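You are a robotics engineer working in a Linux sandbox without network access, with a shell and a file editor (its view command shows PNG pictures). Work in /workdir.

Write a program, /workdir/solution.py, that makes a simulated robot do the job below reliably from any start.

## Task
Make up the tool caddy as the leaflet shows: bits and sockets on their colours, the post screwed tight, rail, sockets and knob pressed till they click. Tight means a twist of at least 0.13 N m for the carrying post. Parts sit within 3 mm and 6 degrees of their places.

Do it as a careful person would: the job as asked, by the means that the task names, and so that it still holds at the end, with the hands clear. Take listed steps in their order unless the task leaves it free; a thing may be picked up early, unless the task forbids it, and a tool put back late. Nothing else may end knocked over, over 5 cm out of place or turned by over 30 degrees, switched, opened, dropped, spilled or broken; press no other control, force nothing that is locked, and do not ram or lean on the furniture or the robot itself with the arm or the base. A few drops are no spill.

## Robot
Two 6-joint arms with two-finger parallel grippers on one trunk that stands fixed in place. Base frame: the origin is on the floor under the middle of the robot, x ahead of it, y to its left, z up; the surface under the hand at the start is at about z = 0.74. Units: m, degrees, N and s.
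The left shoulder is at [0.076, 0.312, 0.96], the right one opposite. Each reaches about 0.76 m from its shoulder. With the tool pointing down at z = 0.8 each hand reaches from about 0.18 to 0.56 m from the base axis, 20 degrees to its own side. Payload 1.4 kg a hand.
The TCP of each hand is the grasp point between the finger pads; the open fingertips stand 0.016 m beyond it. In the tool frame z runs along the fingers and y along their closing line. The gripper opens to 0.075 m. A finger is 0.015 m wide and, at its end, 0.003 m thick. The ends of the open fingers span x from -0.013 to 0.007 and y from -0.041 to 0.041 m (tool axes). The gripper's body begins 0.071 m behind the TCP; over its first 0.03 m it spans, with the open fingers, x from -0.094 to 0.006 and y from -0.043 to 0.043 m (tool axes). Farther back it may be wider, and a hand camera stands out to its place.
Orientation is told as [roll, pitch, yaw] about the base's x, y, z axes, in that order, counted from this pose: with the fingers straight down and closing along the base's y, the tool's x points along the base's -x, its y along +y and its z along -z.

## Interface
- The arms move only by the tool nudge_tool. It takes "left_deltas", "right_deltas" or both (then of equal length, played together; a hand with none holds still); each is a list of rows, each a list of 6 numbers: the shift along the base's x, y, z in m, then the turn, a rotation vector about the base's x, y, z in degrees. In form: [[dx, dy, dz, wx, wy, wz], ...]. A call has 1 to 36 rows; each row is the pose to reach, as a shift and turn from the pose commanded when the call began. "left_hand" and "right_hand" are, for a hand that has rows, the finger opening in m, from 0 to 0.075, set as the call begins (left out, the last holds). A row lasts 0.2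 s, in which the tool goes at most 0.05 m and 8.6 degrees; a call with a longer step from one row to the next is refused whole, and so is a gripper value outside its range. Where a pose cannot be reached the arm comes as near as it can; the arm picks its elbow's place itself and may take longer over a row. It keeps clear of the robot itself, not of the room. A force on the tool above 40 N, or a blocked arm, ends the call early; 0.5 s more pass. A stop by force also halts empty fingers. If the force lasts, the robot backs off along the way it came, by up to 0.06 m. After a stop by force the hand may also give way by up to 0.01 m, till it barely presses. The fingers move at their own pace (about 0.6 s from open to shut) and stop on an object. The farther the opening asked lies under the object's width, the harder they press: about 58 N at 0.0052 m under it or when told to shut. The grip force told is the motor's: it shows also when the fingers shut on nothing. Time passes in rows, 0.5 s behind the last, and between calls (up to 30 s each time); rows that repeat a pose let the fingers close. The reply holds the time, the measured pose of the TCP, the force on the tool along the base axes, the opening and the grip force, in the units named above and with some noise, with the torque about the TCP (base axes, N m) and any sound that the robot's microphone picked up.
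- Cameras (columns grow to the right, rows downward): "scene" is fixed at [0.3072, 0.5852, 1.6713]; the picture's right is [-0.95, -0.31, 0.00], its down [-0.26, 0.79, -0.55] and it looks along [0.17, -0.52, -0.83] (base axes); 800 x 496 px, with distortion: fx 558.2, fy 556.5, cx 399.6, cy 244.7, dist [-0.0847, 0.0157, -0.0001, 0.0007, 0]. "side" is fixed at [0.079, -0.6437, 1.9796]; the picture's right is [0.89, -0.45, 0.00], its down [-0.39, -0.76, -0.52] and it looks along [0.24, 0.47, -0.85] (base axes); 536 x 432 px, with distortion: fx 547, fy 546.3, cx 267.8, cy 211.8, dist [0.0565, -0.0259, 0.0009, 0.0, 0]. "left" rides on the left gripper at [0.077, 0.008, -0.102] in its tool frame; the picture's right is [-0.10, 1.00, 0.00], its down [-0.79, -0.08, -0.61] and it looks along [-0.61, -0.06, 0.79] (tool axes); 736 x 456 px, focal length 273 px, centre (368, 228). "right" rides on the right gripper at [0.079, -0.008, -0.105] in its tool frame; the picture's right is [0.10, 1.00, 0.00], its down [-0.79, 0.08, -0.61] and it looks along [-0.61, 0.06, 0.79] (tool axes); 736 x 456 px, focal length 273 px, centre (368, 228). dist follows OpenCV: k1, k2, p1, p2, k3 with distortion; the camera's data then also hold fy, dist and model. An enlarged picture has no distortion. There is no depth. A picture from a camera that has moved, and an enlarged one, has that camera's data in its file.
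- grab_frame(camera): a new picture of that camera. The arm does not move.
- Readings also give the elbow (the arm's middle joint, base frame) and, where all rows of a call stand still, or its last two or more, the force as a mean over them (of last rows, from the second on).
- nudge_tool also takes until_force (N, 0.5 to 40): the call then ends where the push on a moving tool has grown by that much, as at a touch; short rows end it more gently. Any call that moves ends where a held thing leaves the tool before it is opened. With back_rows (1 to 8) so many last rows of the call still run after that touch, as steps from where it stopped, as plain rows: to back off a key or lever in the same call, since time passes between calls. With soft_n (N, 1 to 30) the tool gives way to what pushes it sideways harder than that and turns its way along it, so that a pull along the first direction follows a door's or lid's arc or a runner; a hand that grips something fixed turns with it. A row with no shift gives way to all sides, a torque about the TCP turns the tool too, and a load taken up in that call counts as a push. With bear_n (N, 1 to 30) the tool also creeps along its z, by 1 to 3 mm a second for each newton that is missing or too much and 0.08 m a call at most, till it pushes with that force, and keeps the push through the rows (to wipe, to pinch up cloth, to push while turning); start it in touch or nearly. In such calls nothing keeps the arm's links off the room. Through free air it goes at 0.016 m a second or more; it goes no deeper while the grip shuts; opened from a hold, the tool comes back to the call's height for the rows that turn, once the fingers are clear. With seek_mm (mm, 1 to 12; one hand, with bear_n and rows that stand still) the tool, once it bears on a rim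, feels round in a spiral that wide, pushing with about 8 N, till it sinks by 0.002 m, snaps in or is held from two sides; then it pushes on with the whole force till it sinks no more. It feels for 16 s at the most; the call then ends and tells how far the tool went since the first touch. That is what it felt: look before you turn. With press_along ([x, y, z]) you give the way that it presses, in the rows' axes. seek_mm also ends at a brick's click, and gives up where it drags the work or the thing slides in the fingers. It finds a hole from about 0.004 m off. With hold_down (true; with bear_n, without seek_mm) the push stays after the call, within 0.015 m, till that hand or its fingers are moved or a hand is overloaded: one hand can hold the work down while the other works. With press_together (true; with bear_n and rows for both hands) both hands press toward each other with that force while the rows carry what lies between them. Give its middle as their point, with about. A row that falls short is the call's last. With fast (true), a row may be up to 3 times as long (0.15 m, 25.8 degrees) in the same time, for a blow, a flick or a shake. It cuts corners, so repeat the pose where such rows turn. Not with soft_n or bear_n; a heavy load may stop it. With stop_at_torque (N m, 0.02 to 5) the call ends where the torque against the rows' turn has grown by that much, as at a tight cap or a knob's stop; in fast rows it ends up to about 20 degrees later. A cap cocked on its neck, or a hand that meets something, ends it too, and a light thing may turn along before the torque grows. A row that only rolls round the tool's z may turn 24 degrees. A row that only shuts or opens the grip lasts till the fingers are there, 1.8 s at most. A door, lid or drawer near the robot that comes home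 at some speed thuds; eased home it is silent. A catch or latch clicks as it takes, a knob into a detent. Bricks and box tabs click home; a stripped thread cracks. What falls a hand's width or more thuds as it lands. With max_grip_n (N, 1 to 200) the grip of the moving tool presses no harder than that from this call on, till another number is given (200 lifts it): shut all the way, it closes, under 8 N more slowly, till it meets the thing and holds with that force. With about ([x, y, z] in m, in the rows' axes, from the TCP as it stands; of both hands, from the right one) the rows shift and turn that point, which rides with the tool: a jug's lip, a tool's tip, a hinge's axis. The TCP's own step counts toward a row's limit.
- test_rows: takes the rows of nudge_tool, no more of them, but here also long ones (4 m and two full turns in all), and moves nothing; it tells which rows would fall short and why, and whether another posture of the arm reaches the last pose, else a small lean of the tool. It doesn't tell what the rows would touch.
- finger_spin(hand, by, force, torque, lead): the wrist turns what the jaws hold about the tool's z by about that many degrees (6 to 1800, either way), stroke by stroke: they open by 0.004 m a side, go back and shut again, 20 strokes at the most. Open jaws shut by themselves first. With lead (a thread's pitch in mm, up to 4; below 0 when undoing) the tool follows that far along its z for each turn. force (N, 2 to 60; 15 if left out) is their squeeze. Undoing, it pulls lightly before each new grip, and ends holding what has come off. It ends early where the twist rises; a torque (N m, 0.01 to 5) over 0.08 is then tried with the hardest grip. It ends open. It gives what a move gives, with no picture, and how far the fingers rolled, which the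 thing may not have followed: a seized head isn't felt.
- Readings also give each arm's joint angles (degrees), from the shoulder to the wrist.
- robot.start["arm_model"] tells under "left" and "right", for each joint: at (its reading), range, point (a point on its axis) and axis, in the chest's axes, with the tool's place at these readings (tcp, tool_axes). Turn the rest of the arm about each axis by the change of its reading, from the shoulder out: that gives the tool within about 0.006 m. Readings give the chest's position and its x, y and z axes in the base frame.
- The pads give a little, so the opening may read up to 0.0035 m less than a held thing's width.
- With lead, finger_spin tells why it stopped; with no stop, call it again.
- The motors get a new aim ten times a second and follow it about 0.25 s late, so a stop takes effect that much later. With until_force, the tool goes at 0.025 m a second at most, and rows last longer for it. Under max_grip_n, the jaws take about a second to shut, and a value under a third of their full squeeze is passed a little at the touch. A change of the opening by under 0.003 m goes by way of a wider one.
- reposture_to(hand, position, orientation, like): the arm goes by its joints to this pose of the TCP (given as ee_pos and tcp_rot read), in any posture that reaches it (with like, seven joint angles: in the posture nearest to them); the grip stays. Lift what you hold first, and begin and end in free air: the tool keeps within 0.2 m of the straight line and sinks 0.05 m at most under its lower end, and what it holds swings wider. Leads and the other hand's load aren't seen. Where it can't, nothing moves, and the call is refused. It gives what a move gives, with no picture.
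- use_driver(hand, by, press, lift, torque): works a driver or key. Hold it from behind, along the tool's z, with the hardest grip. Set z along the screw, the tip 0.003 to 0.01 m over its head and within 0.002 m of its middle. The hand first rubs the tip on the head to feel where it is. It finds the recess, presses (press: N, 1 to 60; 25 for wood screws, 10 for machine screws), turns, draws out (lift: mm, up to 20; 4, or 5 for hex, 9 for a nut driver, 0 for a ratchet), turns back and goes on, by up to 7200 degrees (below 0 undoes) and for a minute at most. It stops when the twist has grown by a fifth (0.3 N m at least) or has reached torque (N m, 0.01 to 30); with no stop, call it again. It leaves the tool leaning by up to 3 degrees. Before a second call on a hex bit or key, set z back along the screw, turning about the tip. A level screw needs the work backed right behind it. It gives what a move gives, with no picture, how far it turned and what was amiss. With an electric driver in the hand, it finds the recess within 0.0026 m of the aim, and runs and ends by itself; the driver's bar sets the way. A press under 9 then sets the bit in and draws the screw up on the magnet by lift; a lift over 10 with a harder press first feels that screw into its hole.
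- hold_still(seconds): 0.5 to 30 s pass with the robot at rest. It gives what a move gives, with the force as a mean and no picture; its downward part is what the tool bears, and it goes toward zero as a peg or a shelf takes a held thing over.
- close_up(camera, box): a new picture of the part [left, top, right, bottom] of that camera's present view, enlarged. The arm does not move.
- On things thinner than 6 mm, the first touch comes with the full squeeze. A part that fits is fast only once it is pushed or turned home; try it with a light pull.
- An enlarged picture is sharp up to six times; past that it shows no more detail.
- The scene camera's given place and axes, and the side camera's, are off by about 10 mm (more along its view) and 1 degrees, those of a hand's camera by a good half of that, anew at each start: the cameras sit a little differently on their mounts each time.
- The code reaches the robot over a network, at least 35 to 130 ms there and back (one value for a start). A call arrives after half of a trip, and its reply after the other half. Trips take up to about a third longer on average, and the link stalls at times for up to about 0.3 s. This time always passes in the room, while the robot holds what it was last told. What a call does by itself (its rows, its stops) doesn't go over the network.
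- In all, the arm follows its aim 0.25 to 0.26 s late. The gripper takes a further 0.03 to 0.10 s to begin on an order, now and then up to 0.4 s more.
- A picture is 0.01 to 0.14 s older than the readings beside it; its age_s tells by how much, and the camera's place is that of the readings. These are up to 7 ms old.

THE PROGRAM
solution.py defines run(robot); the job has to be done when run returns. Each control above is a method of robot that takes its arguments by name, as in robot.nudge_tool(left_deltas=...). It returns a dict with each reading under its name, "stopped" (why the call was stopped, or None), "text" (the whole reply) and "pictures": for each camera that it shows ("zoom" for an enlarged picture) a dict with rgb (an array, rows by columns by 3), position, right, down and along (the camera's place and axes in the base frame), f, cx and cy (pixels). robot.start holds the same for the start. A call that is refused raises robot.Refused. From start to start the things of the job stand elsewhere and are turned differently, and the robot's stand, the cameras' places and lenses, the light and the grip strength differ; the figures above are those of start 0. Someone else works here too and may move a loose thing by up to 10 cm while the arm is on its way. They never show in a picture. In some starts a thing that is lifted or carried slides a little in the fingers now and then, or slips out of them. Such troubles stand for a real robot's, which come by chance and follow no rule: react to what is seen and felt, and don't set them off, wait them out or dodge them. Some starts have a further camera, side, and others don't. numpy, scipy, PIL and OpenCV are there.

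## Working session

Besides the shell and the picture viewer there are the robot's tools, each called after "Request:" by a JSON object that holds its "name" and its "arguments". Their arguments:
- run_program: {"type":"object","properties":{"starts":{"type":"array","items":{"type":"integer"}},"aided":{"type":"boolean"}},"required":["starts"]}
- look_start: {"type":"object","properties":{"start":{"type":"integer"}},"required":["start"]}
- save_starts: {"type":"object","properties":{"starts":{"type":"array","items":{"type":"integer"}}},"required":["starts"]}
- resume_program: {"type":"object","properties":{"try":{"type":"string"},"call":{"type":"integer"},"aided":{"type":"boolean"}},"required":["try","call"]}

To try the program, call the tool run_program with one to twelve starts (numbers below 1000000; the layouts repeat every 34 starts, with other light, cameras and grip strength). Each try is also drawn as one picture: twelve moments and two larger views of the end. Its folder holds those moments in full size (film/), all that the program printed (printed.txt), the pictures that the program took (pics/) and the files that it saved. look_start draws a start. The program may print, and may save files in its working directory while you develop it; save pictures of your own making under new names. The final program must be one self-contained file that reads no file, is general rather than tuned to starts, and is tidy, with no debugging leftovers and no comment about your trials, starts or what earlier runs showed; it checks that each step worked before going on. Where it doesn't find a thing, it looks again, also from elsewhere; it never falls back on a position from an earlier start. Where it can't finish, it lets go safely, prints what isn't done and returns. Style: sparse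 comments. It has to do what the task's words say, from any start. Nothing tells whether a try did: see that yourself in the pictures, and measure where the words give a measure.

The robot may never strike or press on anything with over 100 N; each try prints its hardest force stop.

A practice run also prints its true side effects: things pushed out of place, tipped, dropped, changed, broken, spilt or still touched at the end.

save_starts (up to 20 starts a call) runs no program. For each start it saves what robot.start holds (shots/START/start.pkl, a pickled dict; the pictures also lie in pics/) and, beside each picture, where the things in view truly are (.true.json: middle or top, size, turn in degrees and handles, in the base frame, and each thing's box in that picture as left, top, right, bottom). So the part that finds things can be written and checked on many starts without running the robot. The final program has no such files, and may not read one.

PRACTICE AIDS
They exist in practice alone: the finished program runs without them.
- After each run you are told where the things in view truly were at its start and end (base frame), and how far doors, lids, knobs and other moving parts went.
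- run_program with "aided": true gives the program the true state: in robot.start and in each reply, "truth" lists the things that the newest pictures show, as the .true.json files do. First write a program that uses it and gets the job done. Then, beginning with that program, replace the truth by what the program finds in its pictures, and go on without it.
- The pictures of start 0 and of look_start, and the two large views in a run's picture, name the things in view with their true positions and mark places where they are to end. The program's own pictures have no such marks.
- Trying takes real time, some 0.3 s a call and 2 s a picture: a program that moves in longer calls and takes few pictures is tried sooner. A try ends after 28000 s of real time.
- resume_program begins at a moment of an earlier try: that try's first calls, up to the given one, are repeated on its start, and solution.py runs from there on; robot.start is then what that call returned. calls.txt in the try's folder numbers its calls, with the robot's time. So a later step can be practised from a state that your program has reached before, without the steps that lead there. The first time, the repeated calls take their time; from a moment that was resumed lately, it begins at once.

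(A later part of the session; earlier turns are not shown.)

```bash
cd /workdir; cat src/kin.py src/arm.py
```

```text
import numpy as np
from scipy.spatial.transform import Rotation as Rot

DOWN = np.diag([-1.0, 1.0, -1.0])
ARM_Y = {'left': 0.3, 'right': -0.3}
UPPER, FORE, BEND = 0.264, np.hypot(0.245, 0.06), np.arctan2(0.06, 0.245)
WRIST, TOOL = 0.074, np.array([0.044, 0.0, 0.1663])
STRETCH = 0.25
Q_LO = np.radians([-140, -88, 2, -88, -88, -118])
Q_HI = np.radians([140, 118, 175, 88, 88, 118])


def rot(axis, a):
    a = np.asarray(a, float)
    R = np.zeros(a.shape + (3, 3))
    i, j = (axis + 1) % 3, (axis + 2) % 3
    R[..., axis, axis] = 1
    R[..., i, i] = R[..., j, j] = np.cos(a)
    R[..., j, i] = np.sin(a)
    R[..., i, j] = -np.sin(a)
    return R


def frame(R=None, p=(0, 0, 0)):
    R = np.eye(3) if R is None else np.asarray(R)
    p = np.asarray(p, float)
    T = np.zeros(np.broadcast_shapes(R.shape[:-2], p.shape[:-1]) + (4, 4))
    T[..., :3, :3], T[..., :3, 3], T[..., 3, 3] = R, p, 1
    return T


def flat(x, y, z, yaw):
    return frame(rot(2, yaw), (x, y, z))


def inv(T):
    Rt = np.swapaxes(T[..., :3, :3], -1, -2)
    return frame(Rt, -(Rt @ T[..., :3, 3:])[..., 0])


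def put(T, pts):
    return np.asarray(pts, float) @ np.swapaxes(T[..., :3, :3], -1, -2) + (T[..., None, :3, 3] if T.ndim > 2 else T[:3, 3])


def turn(v):
    return Rot.from_rotvec(v).as_matrix()


def turn_of(R):
    return Rot.from_matrix(R).as_rotvec()


def twist(v):
    return frame(turn(v[3:6]), v[:3])


def yaw_of(T):
    return np.arctan2(T[1, 0], T[0, 0])


def wrap(a):
    return (a + np.pi) % (2 * np.pi) - np.pi


def raised(T, dz):
    return frame(None, (0, 0, dz)) @ T


def between(a, b, n):
    t = np.arange(1, n + 1)[:, None] / n
    return frame(turn(t * turn_of(b[:3, :3] @ a[:3, :3].T)) @ a[:3, :3], a[:3, 3] + t * (b[:3, 3] - a[:3, 3]))


def links(hand, q):
    q = np.asarray(q, float)
    R1 = rot(2, q[..., 0])
    R2 = R1 @ rot(1, q[..., 1])
    R3 = R2 @ rot(1, q[..., 2] - np.pi / 2)
    R4 = R3 @ rot(1, q[..., 3] - np.pi / 2)
    R5 = R4 @ rot(0, q[..., 4])
    R6 = R5 @ rot(2, q[..., 5]) @ DOWN
    shoulder = np.array([0.06, ARM_Y[hand], 0.96]) + 0.02 * R1[..., 0]
    elbow = shoulder + UPPER * R2[..., 2]
    knuckle = elbow + R3 @ np.array([0.245, 0, 0.06])
    wrist = knuckle - WRIST * R4[..., 2]
    return (shoulder, elbow, knuckle, wrist), (R1, R2, R3, R4, R5), frame(R6, wrist + R6 @ TOOL)


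def forward(hand, q):
    return links(hand, q)[2]


def solve(hand, T):
    """Joint angles for tool poses, and how far (rad) each stays from the nearest limit."""
    R = T[..., :3, :3]
    w = T[..., :3, 3] - R @ TOOL - np.array([0.06, ARM_Y[hand], 0.96])
    a1 = np.arctan2(w[..., 1], w[..., 0])
    M = rot(2, -a1) @ R @ DOWN
    pitch = np.arctan2(M[..., 0, 2], M[..., 2, 2])
    a5 = -np.arcsin(np.clip(M[..., 1, 2], -1, 1))
    a6 = np.arctan2(M[..., 1, 0], M[..., 1, 1])
    r = np.hypot(w[..., 0], w[..., 1]) - 0.02 + WRIST * np.sin(pitch)
    z = w[..., 2] + WRIST * np.cos(pitch)
    c = (r * r + z * z - UPPER ** 2 - FORE ** 2) / (2 * UPPER * FORE)
    e = np.arccos(np.clip(c, -1, np.cos(STRETCH)))
    a2 = np.arctan2(r, z) - np.arctan2(FORE * np.sin(e), UPPER + FORE * np.cos(e))
    a3 = e + BEND
    q = np.stack([a1, a2, a3, pitch + np.pi - a2 - a3, a5, a6], -1)
    room = np.minimum(q - Q_LO, Q_HI - q).min(-1)
    return np.clip(q, Q_LO, Q_HI), np.minimum(room, np.where(e > STRETCH + 1e-6, e - STRETCH, 3 * (np.cos(STRETCH) - c)))


def jacobian(hand, q):
    T, moved = forward(hand, q), forward(hand, q + 1e-6 * np.eye(6))
    return np.c_[moved[:, :3, 3] - T[:3, 3], turn_of(moved[:, :3, :3] @ T[:3, :3].T)].T / 1e-6


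def read_pose(reply, hand):
    return frame(Rot.from_euler('xyz', reply[hand + '_tcp_rot'], degrees=True).as_matrix() @ DOWN, reply[hand + '_ee_pos'])


def read_joints(reply, hand):
    j = np.radians(reply[hand + '_joint angles'])
    s = 1 if hand == 'right' else -1
    q = np.array([s * j[0], j[1], j[3], j[4], s * (np.pi / 2 - j[5]), -s * j[6]])
    J = jacobian(hand, q)[:3]
    return q + J.T @ np.linalg.solve(J @ J.T + 0.02 * np.eye(3), reply[hand + '_ee_pos'] - forward(hand, q)[:3, 3])


def angles(T):
    return Rot.from_matrix(T[:3, :3] @ DOWN).as_euler('xyz', degrees=True)


def aim(yaw, lean=0.0, roll=0.0):
    """Tool axes for a heading, leant about the closing line and rolled about the tool's x."""
    return rot(2, yaw) @ rot(0, roll) @ rot(1, -np.asarray(lean)) @ DOWN
import numpy as np
from kin import *

STIFFNESS = np.array([75, 75, 75, 13, 13, 13])


def load_torques(hand, q):
    """Roughly what gravity asks of each joint."""
    (shoulder, elbow, knuckle, wrist), axes, tool = links(hand, q)
    masses = [(1.4, (shoulder + elbow) / 2), (1.0, (elbow + knuckle) / 2), (0.45, knuckle), (0.4, wrist),
              (0.7, wrist + 0.06 * tool[..., :3, 2])]
    torques = np.zeros(np.shape(q))
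    for joint, at, axis, first in ((1, shoulder, axes[0][..., 1], 0), (2, elbow, axes[0][..., 1], 1),
                                   (3, knuckle, axes[0][..., 1], 2), (4, wrist, axes[3][..., 0], 4)):
        lever = sum(m * (place - at) for m, place in masses[first:])
        torques[..., joint] = 9.81 * (lever[..., 0] * axis[..., 1] - lever[..., 1] * axis[..., 0])
    return torques


def camera_pose(picture):
    axes = np.array([picture['right'], picture['down'], picture['along']]).T
    return frame(Rot.from_matrix(axes).as_matrix(), picture['position'])


class Arm:
    """One arm, moved in true coordinates through a model of its errors."""

    def __init__(self, robot, hand):
        self.robot, self.hand = robot, hand
        self.errors = np.zeros(24)
        self.note(robot.start)
        self.order = self.q
        picture = robot.start['pictures'][hand]
        self.mount = inv(forward(hand, self.q)) @ camera_pose(picture)
        self.lens = picture['f'], np.array([picture['cx'], picture['cy']])

    def true(self, q, errors=None):
        """Errors: joint offsets, camera mount twist, joint sag, trunk twist."""
        e = self.errors if errors is None else errors
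        return twist(e[18:]) @ forward(self.hand, q + e[:6] + e[12:18] * load_torques(self.hand, q))

    def camera(self, q, errors=None):
        e = self.errors if errors is None else errors
        return self.true(q, e) @ self.mount @ twist(e[6:12])

    def joints(self, pose):
        e = self.errors
        bent = solve(self.hand, inv(twist(e[18:])) @ pose)[0] - e[:6]
        q = bent - e[12:18] * load_torques(self.hand, bent)
        return bent - e[12:18] * load_torques(self.hand, q)

    def room(self, poses):
        """How far the joints stay from their limits at these poses."""
        q, room = solve(self.hand, inv(twist(self.errors[18:])) @ poses)
        q = q - self.errors[:6]
        stretch = q[..., 2] - BEND - STRETCH
        return np.minimum(np.minimum(room, stretch), np.minimum(q - Q_LO, Q_HI - q).min(-1))

    @property
    def pose(self):
        return self.true(self.q)

    def note(self, reply):
        self.q, self.reply = read_joints(reply, self.hand), reply
        self.opening, self.force = reply[self.hand + '_opening'], np.array(reply[self.hand + '_wrist_force'])

    def play(self, path, opening=None, **options):
        """Send rows that take the command through these joint angles."""
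        start, poses = forward(self.hand, self.order), forward(self.hand, path)
        rows = np.c_[poses[:, :3, 3] - start[:3, 3], np.degrees(turn_of(poses[:, :3, :3] @ start[:3, :3].T))]
        if opening is not None:
            options[self.hand + '_hand'] = float(np.clip(opening, 0, 0.075))
        reply = self.robot.nudge_tool(**{self.hand + '_deltas': rows.round(7).tolist()}, **options)
        self.note(reply)
        self.order = self.q if reply['stopped'] else path[-1]
        return reply

    def follow(self, corners, speed=1.0, opening=None, rest=0, **options):
        """Take the command through these joint angles, easing in and out."""
        corners = np.vstack([self.order, corners])
        dense = np.concatenate([np.linspace(a, b, 12, endpoint=False) for a, b in zip(corners, corners[1:])] + [corners[-1:]])
        poses = forward(self.hand, dense)
        shift = np.linalg.norm(np.diff(poses[:, :3, 3], axis=0), axis=1)
        swing = np.linalg.norm(turn_of(poses[1:, :3, :3] @ np.swapaxes(poses[:-1, :3, :3], 1, 2)), axis=1)
        cost = np.r_[0, np.cumsum(np.maximum(shift / 0.04, swing / np.radians(7)) / speed + 1e-9)]
        n = int(np.ceil(cost[-1] + 1)) if cost[-1] > 0.3 else 1
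        steps = np.minimum(np.minimum(np.arange(n) + 0.6, np.arange(n)[::-1] + 0.4), 1)
        at = np.cumsum(steps) / steps.sum() * cost[-1]
        path = np.array([np.interp(at, cost, column) for column in dense.T]).T
        path = np.vstack([path] + [path[-1]] * max(rest, speed > 1))
        for part in np.array_split(path, -(-len(path) // 36)):
            reply = self.play(part, opening, **options, **({'fast': True} if speed > 1 else {}))
            if reply['stopped']:
                break
        return reply

    def line(self, goal, speed=1.0, opening=None, **options):
        return self.follow(self.joints(between(self.true(self.order), goal, 6)), speed, opening, **options)

    def grip(self, opening, **options):
        return self.play(self.order[None], opening, **options)

    def settle(self, goal, speed=0.5, near=0.0006, tries=5):
        """Go to a pose, and correct for friction till the readings agree with it."""
        reply = self.line(goal, speed)
        for _ in range(tries):
            miss = np.r_[goal[:3, 3] - self.pose[:3, 3], turn_of(goal[:3, :3] @ self.pose[:3, :3].T)]
            if reply['stopped'] or np.linalg.norm(miss * (1, 1, 0.6, 0.04, 0.04, 0.06)) < near or abs(miss[:3]).max() > 0.008:
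                break
            order = self.true(self.order)
            reply = self.play(self.joints(frame(turn(0.8 * miss[3:]) @ order[:3, :3], order[:3, 3] + 0.8 * miss[:3]))[None])
        return reply

    def press(self, pose, force, rows=4):
        """Wind up the soft joints so that, at this pose, the hand pushes straight down with the force."""
        q = self.joints(pose)
        wound = q - jacobian(self.hand, q)[2] * force / STIFFNESS
        swing = np.linalg.norm(turn_of(forward(self.hand, wound)[:3, :3] @ forward(self.hand, self.order)[:3, :3].T))
        return self.play(np.linspace(self.order, wound, max(rows, int(swing / 0.1) + 1) + 1)[1:])
```

```bash
cd /workdir; cat src/shapes.py src/parts.py src/vision.py
```

```text
import numpy as np
from scipy.spatial import ConvexHull
from kin import *

MM = 0.001
TABLE = 0.74
# Each paint: a typical colour, then its range of hue, saturation and value.
PAINT = {
    'red': ((175, 35, 35), (-7, 5, 0.6, 1, 30, 255)),
    'orange': ((205, 100, 30), (18, 27, 0.7, 1, 50, 255)),
    'yellow': ((200, 175, 30), (45, 56, 0.66, 1, 50, 255)),
    'green': ((40, 140, 60), (112, 146, 0.52, 1, 25, 255)),
    'blue': ((35, 75, 190), (217, 238, 0.48, 1, 30, 255)),
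    'purple': ((100, 50, 160), (255, 304, 0.4, 1, 25, 255)),
    'white': ((205, 208, 205), (-180, 360, 0, 0.24, 115, 255)),
    'black': ((30, 32, 35), (-180, 360, 0, 0.45, 0, 52)),
    'teal': ((42, 82, 90), (165, 203, 0.3, 0.7, 15, 150)),
    'grey': ((85, 90, 98), (-180, 360, 0, 0.24, 28, 125)),
    'amber': ((190, 140, 20), (37.5, 47, 0.8, 1, 50, 255)),
    'lime': ((130, 175, 35), (62, 95, 0.4, 1, 50, 255)),
    'brick': ((175, 75, 45), (8, 17, 0.55, 0.88, 50, 255)),
    'mint': ((25, 170, 95), (128, 156, 0.55, 1, 35, 255)),
    'wood': ((160, 120, 70), (26, 52, 0.3, 0.74, 25, 230)),
    'tray': ((120, 135, 150), (-180, 360, 0, 0.27, 45, 230)),
    'dark': ((45, 45, 42), (-180, 360, 0, 0.5, 0, 70)),
    'steel': ((140, 145, 148), (-180, 360, 0, 0.42, 30, 255)),
    'mixed': ((0, 0, 0), (-180, 360, 0, 1, 0, 255)),
}
NAMES = list(PAINT)
COLOURS = NAMES[:8]
STEEL, MIXED = NAMES.index('steel'), NAMES.index('mixed')


class Shape:
    """A body made of convex solids, each given as (points in mm, colour, trust in its edges)."""

    def __init__(self, solids):
        planes, edges, starts, balls = [], [], [], []
        for i, (points, _, _) in enumerate(solids):
            points = np.asarray(points, float) * MM
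            hull = ConvexHull(points)
            _, first, face = np.unique(hull.equations.round(4) + 0.0, axis=0, return_index=True, return_inverse=True)
            face = face.ravel() + len(planes)
            starts.append(len(planes))
            planes += list(hull.equations[first])
            for a, neighbours in enumerate(hull.neighbors):
                for k, b in enumerate(neighbours):
                    if face[a] < face[b]:
                        edges.append([*points[np.delete(hull.simplices[a], k)].ravel(), face[a], face[b], i])
            middle = (points.min(0) + points.max(0)) / 2
            balls.append([*middle, np.linalg.norm(points - middle, axis=1).max()])
        edges = np.array(edges)
        self.planes, self.starts, self.balls = np.array(planes), np.array(starts + [len(planes)]), np.array(balls)
        self.ends, self.faces, self.owner = edges[:, :6].reshape(-1, 2, 3), edges[:, 6:8].astype(int), edges[:, 8].astype(int)
        self.sharp = (self.planes[self.faces[:, 0], :3] * self.planes[self.faces[:, 1], :3]).sum(1) < 0.85
        self.colour = np.array([NAMES.index(s[1]) for s in solids])
        self.trust = np.array([s[2] for s in solids], float)
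        self.lo, self.hi = self.ends.min((0, 1)), self.ends.max((0, 1))
        self.middle, self.radius = (self.lo + self.hi) / 2, np.linalg.norm(self.hi - self.lo) / 2
        self.solids = [np.asarray(s[0], float) * MM for s in solids]
        self.skin = None

    def patches(self, most=14):
        """Points on the surface with their normals and colours, a few of each colour."""
        if self.skin is None:
            rng, found = np.random.default_rng(0), []
            for i, points in enumerate(self.solids):
                hull = ConvexHull(points)
                corners = points[hull.simplices]
                area = np.linalg.norm(np.cross(corners[:, 1] - corners[:, 0], corners[:, 2] - corners[:, 0]), axis=1)
                k = rng.choice(len(area), int(np.clip(area.sum() * 1e5, 12, 400)), p=area / area.sum())
                spots, normals = (rng.dirichlet((1, 1, 1), len(k))[:, :, None] * corners[k]).sum(1), hull.equations[k, :3]
                bare = self.distance(spots + 0.05 * MM * normals) > 0
                bare &= np.ptp(points, axis=0).min() > MM or normals[:, 2] > 0.9
                bare &= np.sort(np.ptp(points, axis=0))[1] > 3 * MM and self.colour[i] != MIXED
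                found.append(np.c_[spots, normals, np.full(len(k), self.colour[i])][bare])
            found = rng.permutation(np.concatenate(found))
            tones = np.unique(found[:, 6])
            found = np.concatenate([found[found[:, 6] == c][:max(most, 80 // len(tones))] for c in tones])
            self.skin = found[:, :3], found[:, 3:6], found[:, 6].astype(int)
        return self.skin

    def corners(self):
        return np.array([[x, y, z] for x in (self.lo[0], self.hi[0]) for y in (self.lo[1], self.hi[1])
                         for z in (self.lo[2], self.hi[2])])

    def cast(self, eye, rays):
        """Distance to the first hit along each unit ray, and the colour there."""
        depth, colour = np.full(len(rays), np.inf), np.full(len(rays), -1)
        offset = self.balls[:, :3] - eye
        passing = (offset ** 2).sum(1) - (rays @ offset.T) ** 2 < self.balls[:, 3] ** 2
        for i in np.flatnonzero(passing.any(0)):
            k = np.flatnonzero(passing[:, i])
            planes = self.planes[self.starts[i]:self.starts[i + 1]]
            slope = rays[k] @ planes[:, :3].T + 1e-12
            t = -(planes[:, :3] @ eye + planes[:, 3]) / slope
            near, far = np.where(slope < 0, t, -np.inf).max(1), np.where(slope > 0, t, np.inf).min(1)
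            hit = (near < far) & (near > 0) & (near < depth[k])
            depth[k[hit]], colour[k[hit]] = near[hit], self.colour[i]
        return depth, colour

    def distance(self, points, limit=0.02):
        """A lower bound of each point's distance from the body, negative inside."""
        out = np.full(len(points), limit)
        close = np.flatnonzero(((points > self.lo - limit) & (points < self.hi + limit)).all(1))
        if len(close):
            d = points[close] @ self.planes[:, :3].T + self.planes[:, 3]
            out[close] = np.minimum(np.maximum.reduceat(d, self.starts[:-1], axis=1).min(1), limit)
        return out


def box(x0, x1, y0, y1, z0, z1, colour, trust=1.0, bevel=0.0):
    points = [(x + sx * bevel * a, y + sy * bevel * b, z + sz * bevel * c)
              for x, sx in ((x0, 1), (x1, -1)) for y, sy in ((y0, 1), (y1, -1)) for z, sz in ((z0, 1), (z1, -1))
              for a, b, c in ((0, 1, 1), (1, 0, 1), (1, 1, 0))]
    return points, colour, trust


def lathe(profile, colour, x=0.0, y=0.0, trust=1.0, sides=24):
    a = np.arange(sides) * 2 * np.pi / sides
    grow = 2 / (1 + np.cos(np.pi / sides))
    return [(x + r * grow * c, y + r * grow * s, z) for z, r in profile for c, s in zip(np.cos(a), np.sin(a))], colour, trust


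def disc(x, y, z, r, colour, trust=1.0):
    return lathe([(z - 0.1, r), (z, r)], colour, x, y, trust)


def lying(profile, colour, height, squash=1.0, trust=1.0):
    points = lathe(profile, colour, sides=20)[0]
    return [(z, x, height + y * squash) for x, y, z in points], colour, trust
import numpy as np
from shapes import *

DECK = 16.0
SOCKET_R = dict(zip(COLOURS, (8.5, 9.0, 9.6, 10.9, 12.0, 13.0)))
SOCKET_X = dict(zip(COLOURS, np.arange(-2.5, 3) * 36.4))
BIT_X = dict(zip(COLOURS, np.arange(-3.5, 4) * 22.0))
RAIL_Y, HOLDER_Y, POST_Y, DRIVER_Y, LEVEL_X = -14.0, -62.0, 28.0, 70.0, -72.0
PIN_X = (-72.8, 36.4)


def pocket(x, y, half_x, half_y, gap):
    walls = []
    for s in (-1, 1):
        walls.append(box(*sorted((x + s * half_x, x + s * (half_x + 2.5))), y - half_y, y + half_y, DECK, DECK + 7, 'teal', 0))
        for t in (-1, 1):
            walls.append(box(*sorted((x + s * gap, x + s * (half_x + 2.5))), *sorted((y + t * half_y, y + t * (half_y + 2.5))),
                             DECK, DECK + 7, 'teal', 0))
    return walls


def base_solids():
    solids = [box(-125, 125, -98, 98, 0, DECK, 'teal', 0.3, 1.3)]
    solids += [disc(x, -87, DECK + 0.1, 5.5, colour) for colour, x in BIT_X.items()]
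    solids += [box(-104, 104, y - 0.6, y + 0.6, DECK, DECK + 0.1, 'white') for y in (RAIL_Y - 13, RAIL_Y + 13)]
    solids += [box(x - 0.6, x + 0.6, RAIL_Y - 11, RAIL_Y + 11, DECK, DECK + 0.1, 'white') for x in (-106, 106)]
    solids += pocket(0, HOLDER_Y, 96, 13, 20) + pocket(LEVEL_X, POST_Y, 38.3, 8.8, 14)
    solids += [lathe([(DECK, r), (DECK + h, r)], 'steel', x, y, 0, 8) for x, y, r, h in
               ((0, POST_Y, 4, 12), (PIN_X[0], RAIL_Y, 3, 8), (PIN_X[1], RAIL_Y, 3, 8))]
    for s in (-1, 1):
        solids.append(box(*sorted((s * 104.5, s * 107.5)), DRIVER_Y - 12, DRIVER_Y + 12, DECK, DECK + 17, 'teal', 0))
        solids += [box(x - 5, x + 5, *sorted((DRIVER_Y + s * w, DRIVER_Y + s * (w + 2.5))), DECK, DECK + h, 'teal', 0)
                   for x, w, h in ((-83, 19, 12.5), (-13, 19, 12.5), (35, 5.5, 17))]
    return solids


def rail_solids():
    solids = [box(-105, 105, -12, 12, 0, 10, 'black', 0.7, 0.5)]
    solids += [lathe([(10, 4.4), (17.9, 4.4), (19, 3.3)], colour, x, sides=16) for colour, x in SOCKET_X.items()]
    return solids


def holder_solids():
    solids = [box(-95, 95, -12, 12, 0, 20, 'grey', 0.5, 0.4)]
    for colour, x in BIT_X.items():
        solids += [disc(x, 0, 20.1, 7.75, colour), disc(x, 0, 20.2, 5, 'mixed', 0)]
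    return solids


def level_solids():
    return [box(-37.5, 37.5, -8, 8, 0, 22, 'amber', 1, 0.9), box(-15, 15, -5.5, 5.5, 22, 22.1, 'mixed', 0),
            box(-13.5, 13.5, -4.3, 4.3, 22, 22.2, 'lime', 0.5), box(-15, 15, -8.1, 8.1, 6, 16, 'mixed', 0),
            box(-12, 12, -8.2, 8.2, 8, 14, 'lime', 0)]


def driver_solids():
    squash = 27 / 35
    return [lying([(-102.5, 4), (-100, 10), (-95, 14), (-88, 16)], 'mint', 13.5, squash),
            lying([(-88, 16), (-78, 17.2), (-60, 17.5), (-45, 17), (-30, 14.5)], 'mixed', 13.5, squash),
            lying([(-30, 14.5), (-20, 13.8), (-6, 14.6)], 'black', 13.5, squash),
            lying([(-6, 15), (0, 15)], 'mint', 13.5, squash),
            lying([(0, 3.2), (62, 3.2)], 'steel', 13.5), lying([(62, 5), (102.5, 5)], 'steel', 13.5)]


def post_solids():
    return [lathe([(0, 11), (13, 11), (18, 9)], 'steel', trust=0.6), lathe([(18, 9), (60, 9)], 'steel'),
            lathe([(60, 9), (62, 11.3), (89, 11.3), (90, 10.3)], 'steel'), lathe([(90, 4.5), (99, 4.5), (100, 3.5)], 'steel')]


def knob_solids():
    return [lathe([(0, 12), (10, 12)], 'brick', trust=0.6),
            lathe([(10, 17.5), (11.5, 19), (20.3, 19), (22, 17.75), (25.5, 10)], 'brick', sides=32)]


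def socket_solids(colour):
    r = SOCKET_R[colour]
    return [lathe([(0, r), (6, r)], 'steel', trust=0.4), lathe([(6, r + 0.1), (20, r + 0.1)], colour),
            lathe([(20, r), (27, r), (28, r - 0.8)], 'steel', trust=0.7)]


def bit_solids(colour):
    return [lathe([(0, 3.4), (18, 3.4)], 'steel', trust=0.5, sides=12),
            lathe([(18, 4), (19, 4.65), (35, 4.65), (36, 4)], colour, sides=16),
            lathe([(36, 3), (41, 3), (50, 1.5)], 'steel', trust=0, sides=8)]


def block_solids():
    return [box(-70.5, 70.5, -37.5, 37.5, 0, 13, 'wood', 1, 0.5)]


def tray_solids():
    solids = [box(-126, 126, -116, 116, 0, 4, 'tray', 0)]
    for s in (-1, 1):
        solids += [box(*sorted((s * 123, s * 128.5)), -114, 114, 0, 13, 'tray'), box(-124, 124, *sorted((s * 112.5, s * 118)), 0, 13, 'tray')]
    return solids


def finger_solids(side):
    sections = [(16, -5, 3), (0, -20, 5), (-14, -35, 7.5), (-50, -88, 22), (-71, -90, 22)]
    return [([(x, side * y, z) for z, back, thick in pair for x in (back, 5) for y in (0, thick)], 'dark', 0)
            for pair in zip(sections, sections[1:])]


def palm_solids():
    return [box(-94, 6, -44, 44, -101, -68, 'dark', 0), box(-85, 0, -40, 40, -250, -101, 'dark', 0)]


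def camera_solids():
    return [box(68, 102, -24, 24, -128, -95, 'dark', 0, 5), box(0, 70, -14, 14, -128, -104, 'dark', 0)]


def across(xs, y, zs, width, heading=0):
    """Grips as (x, y, z, heading, width), from both ends."""
    return [(x, y, z, heading + flip, width) for x in xs for z in zs for flip in (0, 180)]


def around(zs, width):
    return [(0, 0, z, 0, width) for z in zs]


BASE_GRIPS = (across((-60, -35, 35, 60), HOLDER_Y, [33.7], 31) + across((LEVEL_X - 25, LEVEL_X + 25), POST_Y, [33.7], 22.6)
              + across([35], DRIVER_Y, [35], 16) + across([-13], DRIVER_Y, [35], 43) + across((-106, 106), DRIVER_Y, [35], 3, 90))


def leaflet_solids():
    return [([(x, y, z) for x in (k * 10, 250 - k * 10) for y in (-215, 215) for z in (k * 21.5, k * 21.5 + 32)], 'mixed', 0)
            for k in range(12)]
import cv2
import numpy as np
from kin import *
from shapes import *
from parts import *
from arm import *


def shade(rgb):
    """Colour as two chroma axes and a weakly weighted brightness."""
    rgb = np.asarray(rgb, np.float32) + 6
    total = np.linalg.norm(rgb, axis=-1)
    r, g, b = np.moveaxis(rgb, -1, 0) / total
    return np.stack([(2 * r - g - b) * 0.41, (g - b) * 0.71, 0.22 * np.log(total)], -1)


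SHADES = shade([paint[0] for paint in PAINT.values()])
RANGES = np.array([paint[1] for paint in PAINT.values()], np.float32)
FINGERS, PALM = [Shape(finger_solids(side)) for side in (1, -1)], Shape(palm_solids())


def likeness(rgb, colour):
    """How well each pixel of an array of rows passes for a paint, from 0 to 1."""
    h, s, v = np.moveaxis(cv2.cvtColor(rgb.astype(np.float32), cv2.COLOR_RGB2HSV), -1, 0)
    h0, h1, s0, s1, v0, v1 = RANGES[colour].T
    off_hue = abs((h - (h0 + h1) / 2 + 180) % 360 - 180) - (h1 - h0) / 2
    miss = (off_hue / (1.5 + 0.1 * (h1 - h0)), np.maximum(s0 - s, s - s1) / 0.05, np.maximum(v0 - v, v - v1) / 12)
    return np.exp(-0.5 * sum(np.maximum(m, 0) ** 2 for m in miss))


def hand_bodies(tool, opening):
    return [(finger, tool @ frame(None, (0, side * opening / 2, 0))) for finger, side in zip(FINGERS, (1, -1))] + [(PALM, tool)]


class View:
    """A hand camera's picture with the posture it was taken in."""

    def __init__(self, picture, arm):
        self.image = cv2.GaussianBlur(np.asarray(picture['rgb'], np.uint8), (0, 0), 0.7)
        self.f, self.centre = picture['f'], np.array([picture['cx'], picture['cy']])
        self.size = np.array(self.image.shape[1::-1])
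        self.arm, self.opening = arm, arm.opening
        self.q = solve(arm.hand, camera_pose(picture) @ inv(arm.mount))[0]
        self.place()
        self.clear = np.ones(self.image.shape[:2], np.uint8)
        for shape, pose in self.own:
            for points in shape.solids:
                points = put(inv(self.pose) @ pose, points)
                if points[:, 2].min() > 0.005:
                    cv2.fillConvexPoly(self.clear, cv2.convexHull(self.project(put(self.pose, points)).astype(np.int32)), 0)
        self.clear = cv2.erode(self.clear, np.ones((9, 9), np.uint8))
        self.blobs = {}

    def place(self):
        self.pose, self.tool = self.arm.camera(self.q), self.arm.true(self.q)
        self.own = hand_bodies(self.tool, self.opening)

    @property
    def eye(self):
        return self.pose[:3, 3]

    def project(self, points):
        p = put(inv(self.pose), points)
        return p[..., :2] / np.maximum(p[..., 2:], 1e-3) * self.f + self.centre

    def rays(self, uv):
        d = np.concatenate([(uv - self.centre) / self.f, np.ones(uv.shape[:-1] + (1,))], -1)
        return d / np.linalg.norm(d, axis=-1, keepdims=True) @ self.pose[:3, :3].T

    def ground(self, uv, z):
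        d = self.rays(np.asarray(uv, float))
        return self.eye + d * ((z - self.eye[2]) / np.minimum(d[..., 2], -1e-3))[..., None]

    def shows(self, uv, margin=3):
        return ((uv > margin) & (uv < self.size - margin)).all(-1)

    def sample(self, uv, image=None):
        grid = np.clip(uv - 0.5, -9, 2000).astype(np.float32)
        parts = [cv2.remap(self.image if image is None else image, part[..., 0], part[..., 1], cv2.INTER_LINEAR,
                           borderMode=cv2.BORDER_REPLICATE) for part in np.array_split(grid, len(grid) // 30000 + 1)]
        return np.concatenate(parts).astype(np.float32)

    def sees(self, uv):
        return self.shows(uv) & (self.sample(uv, self.clear) > 0)

    def spots(self, colour):
        """The middles of the patches of one paint."""
        if colour not in self.blobs:
            mask = (likeness(self.image[::2, ::2], colour) > 0.6) & (self.clear[::2, ::2] > 0)
            _, _, stats, middles = cv2.connectedComponentsWithStats(mask.astype(np.uint8))
            order = 1 + np.argsort(-stats[1:, 4])[:12]
            self.blobs[colour] = 2 * middles[order[stats[order, 4] >= 4]] + 0.5
        return self.blobs[colour]

    def cast(self, bodies, rays):
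        depth, colour = np.full(len(rays), np.inf), np.full(len(rays), -1)
        for shape, pose in bodies:
            d, c = shape.cast(put(inv(pose), self.eye), rays @ pose[:3, :3])
            colour = np.where(d < depth, c, colour)
            depth = np.minimum(d, depth)
        return depth, colour


def outline(view, shape, pose, others, count):
    """Points on the edges of a body that the view should show, with the colours on their two sides."""
    front = shape.planes[:, :3] @ put(inv(pose), view.eye) + shape.planes[:, 3] > 0
    a, b = front[shape.faces[:, 0]], front[shape.faces[:, 1]]
    edges = np.flatnonzero(((a != b) | (a & b & shape.sharp)) & (shape.trust[shape.owner] > 0))
    ends = shape.ends[edges]
    length = np.cumsum(np.linalg.norm(ends[:, 1] - ends[:, 0], axis=1))
    at = (np.arange(6 * count) + 0.5) / (6 * count) * length[-1]
    k = np.searchsorted(length, at)
    way = ends[k, 1] - ends[k, 0]
    way /= np.linalg.norm(way, axis=1)[:, None]
    local = ends[k, 1] - way * (length[k] - at)[:, None]
    points = put(pose, local)
    uv = view.project(points)
    tangent = view.project(put(pose, local + 1e-4 * way)) - uv
    reach = np.linalg.norm(points - view.eye, axis=1)
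    scale = view.f / np.maximum(put(inv(view.pose), points)[:, 2], 0.02)
    stretch = np.linalg.norm(tangent, axis=1) + 1e-9
    keep = np.flatnonzero(view.shows(uv, 4) & (stretch > 0.3e-4 * scale))
    keep = keep[np.linspace(0, len(keep) - 1, min(len(keep), 2 * count)).astype(int)]
    normal = (tangent[:, ::-1] * [1, -1] / stretch[:, None])[keep]
    local, uv, reach, scale, edge = local[keep], uv[keep], reach[keep], scale[keep], edges[k[keep]]
    step = normal * (0.45 * MM * scale)[:, None]
    rays = view.rays(np.concatenate([uv, uv - step, uv + step]))
    depth, colour = (v.reshape(3, -1) for v in view.cast([(shape, pose)], rays))
    hidden = view.cast(list(others) + view.own, rays)[0].reshape(3, -1)
    crease = (a & b)[edge] & (colour[1] == STEEL)
    border = (colour[1] != colour[2]) & ((colour[1:] != MIXED).all(0) | (colour[1:] < 0).any(0))
    seen = (depth[0] > reach - 2.5 * MM) & (hidden.min(0) > reach - 1.5 * MM) & (border | crease)
    trust = shape.trust[shape.owner[edge]] * np.where(colour[1] == colour[2], 0.5, 1)
    return local[seen], uv[seen], normal[seen], scale[seen], colour[1:, seen].T, trust[seen]


def edge_peaks(view, uv, normal, reach, sides):
    """The five likeliest edges across each outline point: offsets in pixels and merits."""
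    n = int(np.clip(reach.max(), 4, 60))
    step = np.maximum(reach / n, 0.7)[:, None]
    s = np.arange(-n - 3, n + 4) * step
    line = uv[:, None] + s[..., None] * normal[:, None]
    side = normal[:, None, ::-1] * [1.5, -1.5]
    rgb = (view.sample(line) + view.sample(line + side) + view.sample(line - side)) / 3
    change = rgb[:, 2:] - rgb[:, :-2]
    chroma = change - change.mean(-1, keepdims=True)
    slope = np.sqrt((change ** 2).mean(-1) + 3 * (chroma ** 2).mean(-1))
    before, here, after = slope[:, 1:-3], slope[:, 2:-2], slope[:, 3:-1]
    tone = shade(rgb)
    agree = np.zeros(here.shape)
    for k, sign in ((0, 1), (1, -1)):
        known = (sides[:, k] >= 0) & (sides[:, k] < STEEL)
        miss = np.linalg.norm(tone - SHADES[sides[:, k]][:, None], axis=-1)
        agree += known[:, None] * sign * (miss[:, 6:] - miss[:, :-6])
    contrast = here / (rgb[:, 3:-3].mean(-1) + 40)
    merit = (here >= before) & (here > after) & (abs(s[:, 3:-3]) <= np.maximum(reach, 3)[:, None])
    merit = merit * contrast ** 2 / (contrast ** 2 + 0.07 ** 2) * (0.6 + 0.4 * np.tanh(agree / 0.1) - 0.15 * (agree < -0.03))
    offset = s[:, 3:-3] + step * 0.5 * (before - after) / np.minimum(before - 2 * here + after, -1e-6)
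    best = np.argsort(-merit, axis=1)[:, :5]
    return np.take_along_axis(offset, best, 1), np.take_along_axis(merit, best, 1)


def measure(views, shape, pose, pivot, spread, others, count):
    """Edge evidence from all views, linear in a shift and turn of the body about its pivot."""
    found = []
    for view in views:
        local, uv, normal, scale, sides, trust = outline(view, shape, pose, others, count)
        if len(uv) < 4:
            continue
        moved = put(pose @ pivot @ NUDGES @ inv(pivot), local)
        J = ((view.project(moved) - uv) * normal).sum(-1).T / 1e-5
        slop = (0.22 if len(views) == 1 else 0.6) * MM * scale
        reach = 2.5 * np.linalg.norm(J * spread, axis=1) + 2 * slop + 1
        offset, merit = edge_peaks(view, uv, normal, reach, sides)
        found.append((J, offset, merit, trust, np.hypot(slop, 0.5 if len(views) == 1 else 0.9)))
    return [np.concatenate(part) for part in zip(*found)]


NUDGES = np.array([twist(v) for v in np.eye(6) * 1e-5])
DRAWS = np.random.default_rng(0).normal(size=(24, 6))
DRAWS[0] = 0


def settle_pose(evidence, spread, drift, starts, doubt, share):
    """From several starts, the shift that puts most outline points on edges; also its weight and support."""
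    J, offset, merit, trust, noise = evidence
    steps, swing = DRAWS[:starts] * doubt, np.linalg.norm(J * doubt, axis=1)
    products = (J[:, :, None] * J[:, None]).reshape(len(J), 36)
    for heat in (0.7, 0.5, 0.35, 0.25, 0.16, 0.1, 0.05, 0, 0):
        width = np.hypot(noise, heat * swing)
        miss = offset.T[:, None] - steps @ J.T
        appeal = merit.T[:, None] / (1 + (miss / width) ** 2) ** 2
        total = appeal.sum(0)
        w = total / (total + 0.3) * trust / width ** 2 * share
        weight = (w @ products).reshape(-1, 6, 6)
        pull = (w * (appeal * miss).sum(0) / (total + 1e-9)) @ J - (drift + steps) / spread ** 2
        steps = steps + np.linalg.solve(weight + np.diag(spread ** -2.0), pull[..., None])[..., 0]
    near = np.minimum(merit.T[:, None] / 0.4, 1) / (1 + ((offset.T[:, None] - steps @ J.T) / (1.8 * noise)) ** 4)
    support = near.max(0) @ trust / trust.sum()
    best = (support - 0.004 * (((drift + steps) / spread) ** 2).sum(1)).argmax()
    return steps[best], weight[best], support[best]


class Fit:
    def __init__(self, pose, support=0.0, count=0, weight=np.zeros((6, 6))):
        self.pose, self.support, self.count, self.weight = pose, support, count, weight


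def fit(views, shape, pose, spread, others=(), pivot=None, count=140):
    """Fit a body's pose to the edges in the views; spread is the doubt in mm and degrees along its own axes."""
    spread = np.maximum(spread, 0.01) * np.array([MM] * 3 + [np.pi / 180] * 3)
    pivot = frame(None, shape.middle if pivot is None else pivot)
    drift = np.zeros(6)
    for part, starts, points in ((1.0, 24, count * 2 // 3), (0.4, 12, count * 2 // 3), (0.08, 1, count)):
        evidence = measure(views, shape, pose, pivot, spread * part, others, points)
        if not evidence or len(evidence[0]) < 12:
            return Fit(pose)
        share = min(1.0, 80 * len(views) / len(evidence[0]))
        step, weight, support = settle_pose(evidence, spread, drift, starts, spread * part, share)
        drift += step
        pose = pose @ pivot @ twist(step) @ inv(pivot)
    return Fit(pose, support, len(evidence[0]), weight)


def colour_score(views, shape, poses):
    """For each pose, how well the body's paints agree with the views."""
    points, normals, colours = shape.patches()
    world, facing = put(poses, points), normals @ np.swapaxes(poses[:, :3, :3], 1, 2)
    hits, seen = np.zeros((2,) + world.shape[:2], np.float32)
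    for view in views:
        k = np.flatnonzero(view.shows(view.project(put(poses, shape.middle[None])[:, 0]), -300 * shape.radius / 0.1))
        if len(k):
            uv, to_eye = view.project(world[k]), view.eye - world[k]
            slant = (facing[k] * to_eye).sum(-1) / np.linalg.norm(to_eye, axis=-1)
            weight = view.sees(uv) * np.clip(2.5 * slant - 0.4, 0, 1)
            hits[k] += weight * likeness(view.sample(uv), colours)
            seen[k] += weight
    groups = (colours[:, None] == np.unique(colours)).astype(np.float32)
    hits, seen = hits @ groups, seen @ groups
    return np.exp(np.log((hits + 0.3) / (seen + 1) + 0.05).mean(1)) - 0.05


def edge_score(views, profile, poses):
    """For each pose of a turned body, how well its flanks lie on edges."""
    heights, radii = np.array(profile).T * MM
    hits, seen = np.zeros((2, len(poses)), np.float32)
    for view in views:
        k = np.flatnonzero(view.shows(view.project(poses[:, :3, 3] + poses[:, :3, 2] * heights.mean()), -10))
        if not len(k):
            continue
        tone = np.log(view.image.astype(np.float32) + 25)
        gx, gy = (cv2.Sobel(tone, cv2.CV_32F, *d) / 8 for d in ((1, 0), (0, 1)))
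        field = np.dstack([(gx * gx - gy * gy).sum(-1), 2 * (gx * gy).sum(-1)])
        field = cv2.GaussianBlur(field / (np.linalg.norm(field, axis=-1, keepdims=True) + 6e-4), (0, 0), view.f / 220)
        axis, foot = poses[k, :3, 2], poses[k, :3, 3]
        across = np.cross(axis, view.eye - foot)
        slant = np.linalg.norm(across, axis=1)
        across /= slant[:, None]
        worth = np.clip(4 * slant / np.linalg.norm(view.eye - foot, axis=1) - 1, 0, 1)[:, None]
        flanks = []
        for side in (1, -1):
            uv = view.project(foot[:, None] + axis[:, None] * heights[:, None] + side * across[:, None] * radii[:, None])
            angle = 2 * np.arctan2(*(uv[:, -1] - uv[:, 0]).T[::-1])[:, None]
            f, weight = view.sample(uv, field), view.sees(uv) * worth
            flanks.append((weight * np.clip(-f[..., 0] * np.cos(angle) - f[..., 1] * np.sin(angle), 0, 0.5)).sum(1))
            seen[k] += weight.sum(1)
        hits[k] += 4 * np.sqrt(flanks[0] * flanks[1])
    return hits / (seen + 1.5 * len(heights))
```

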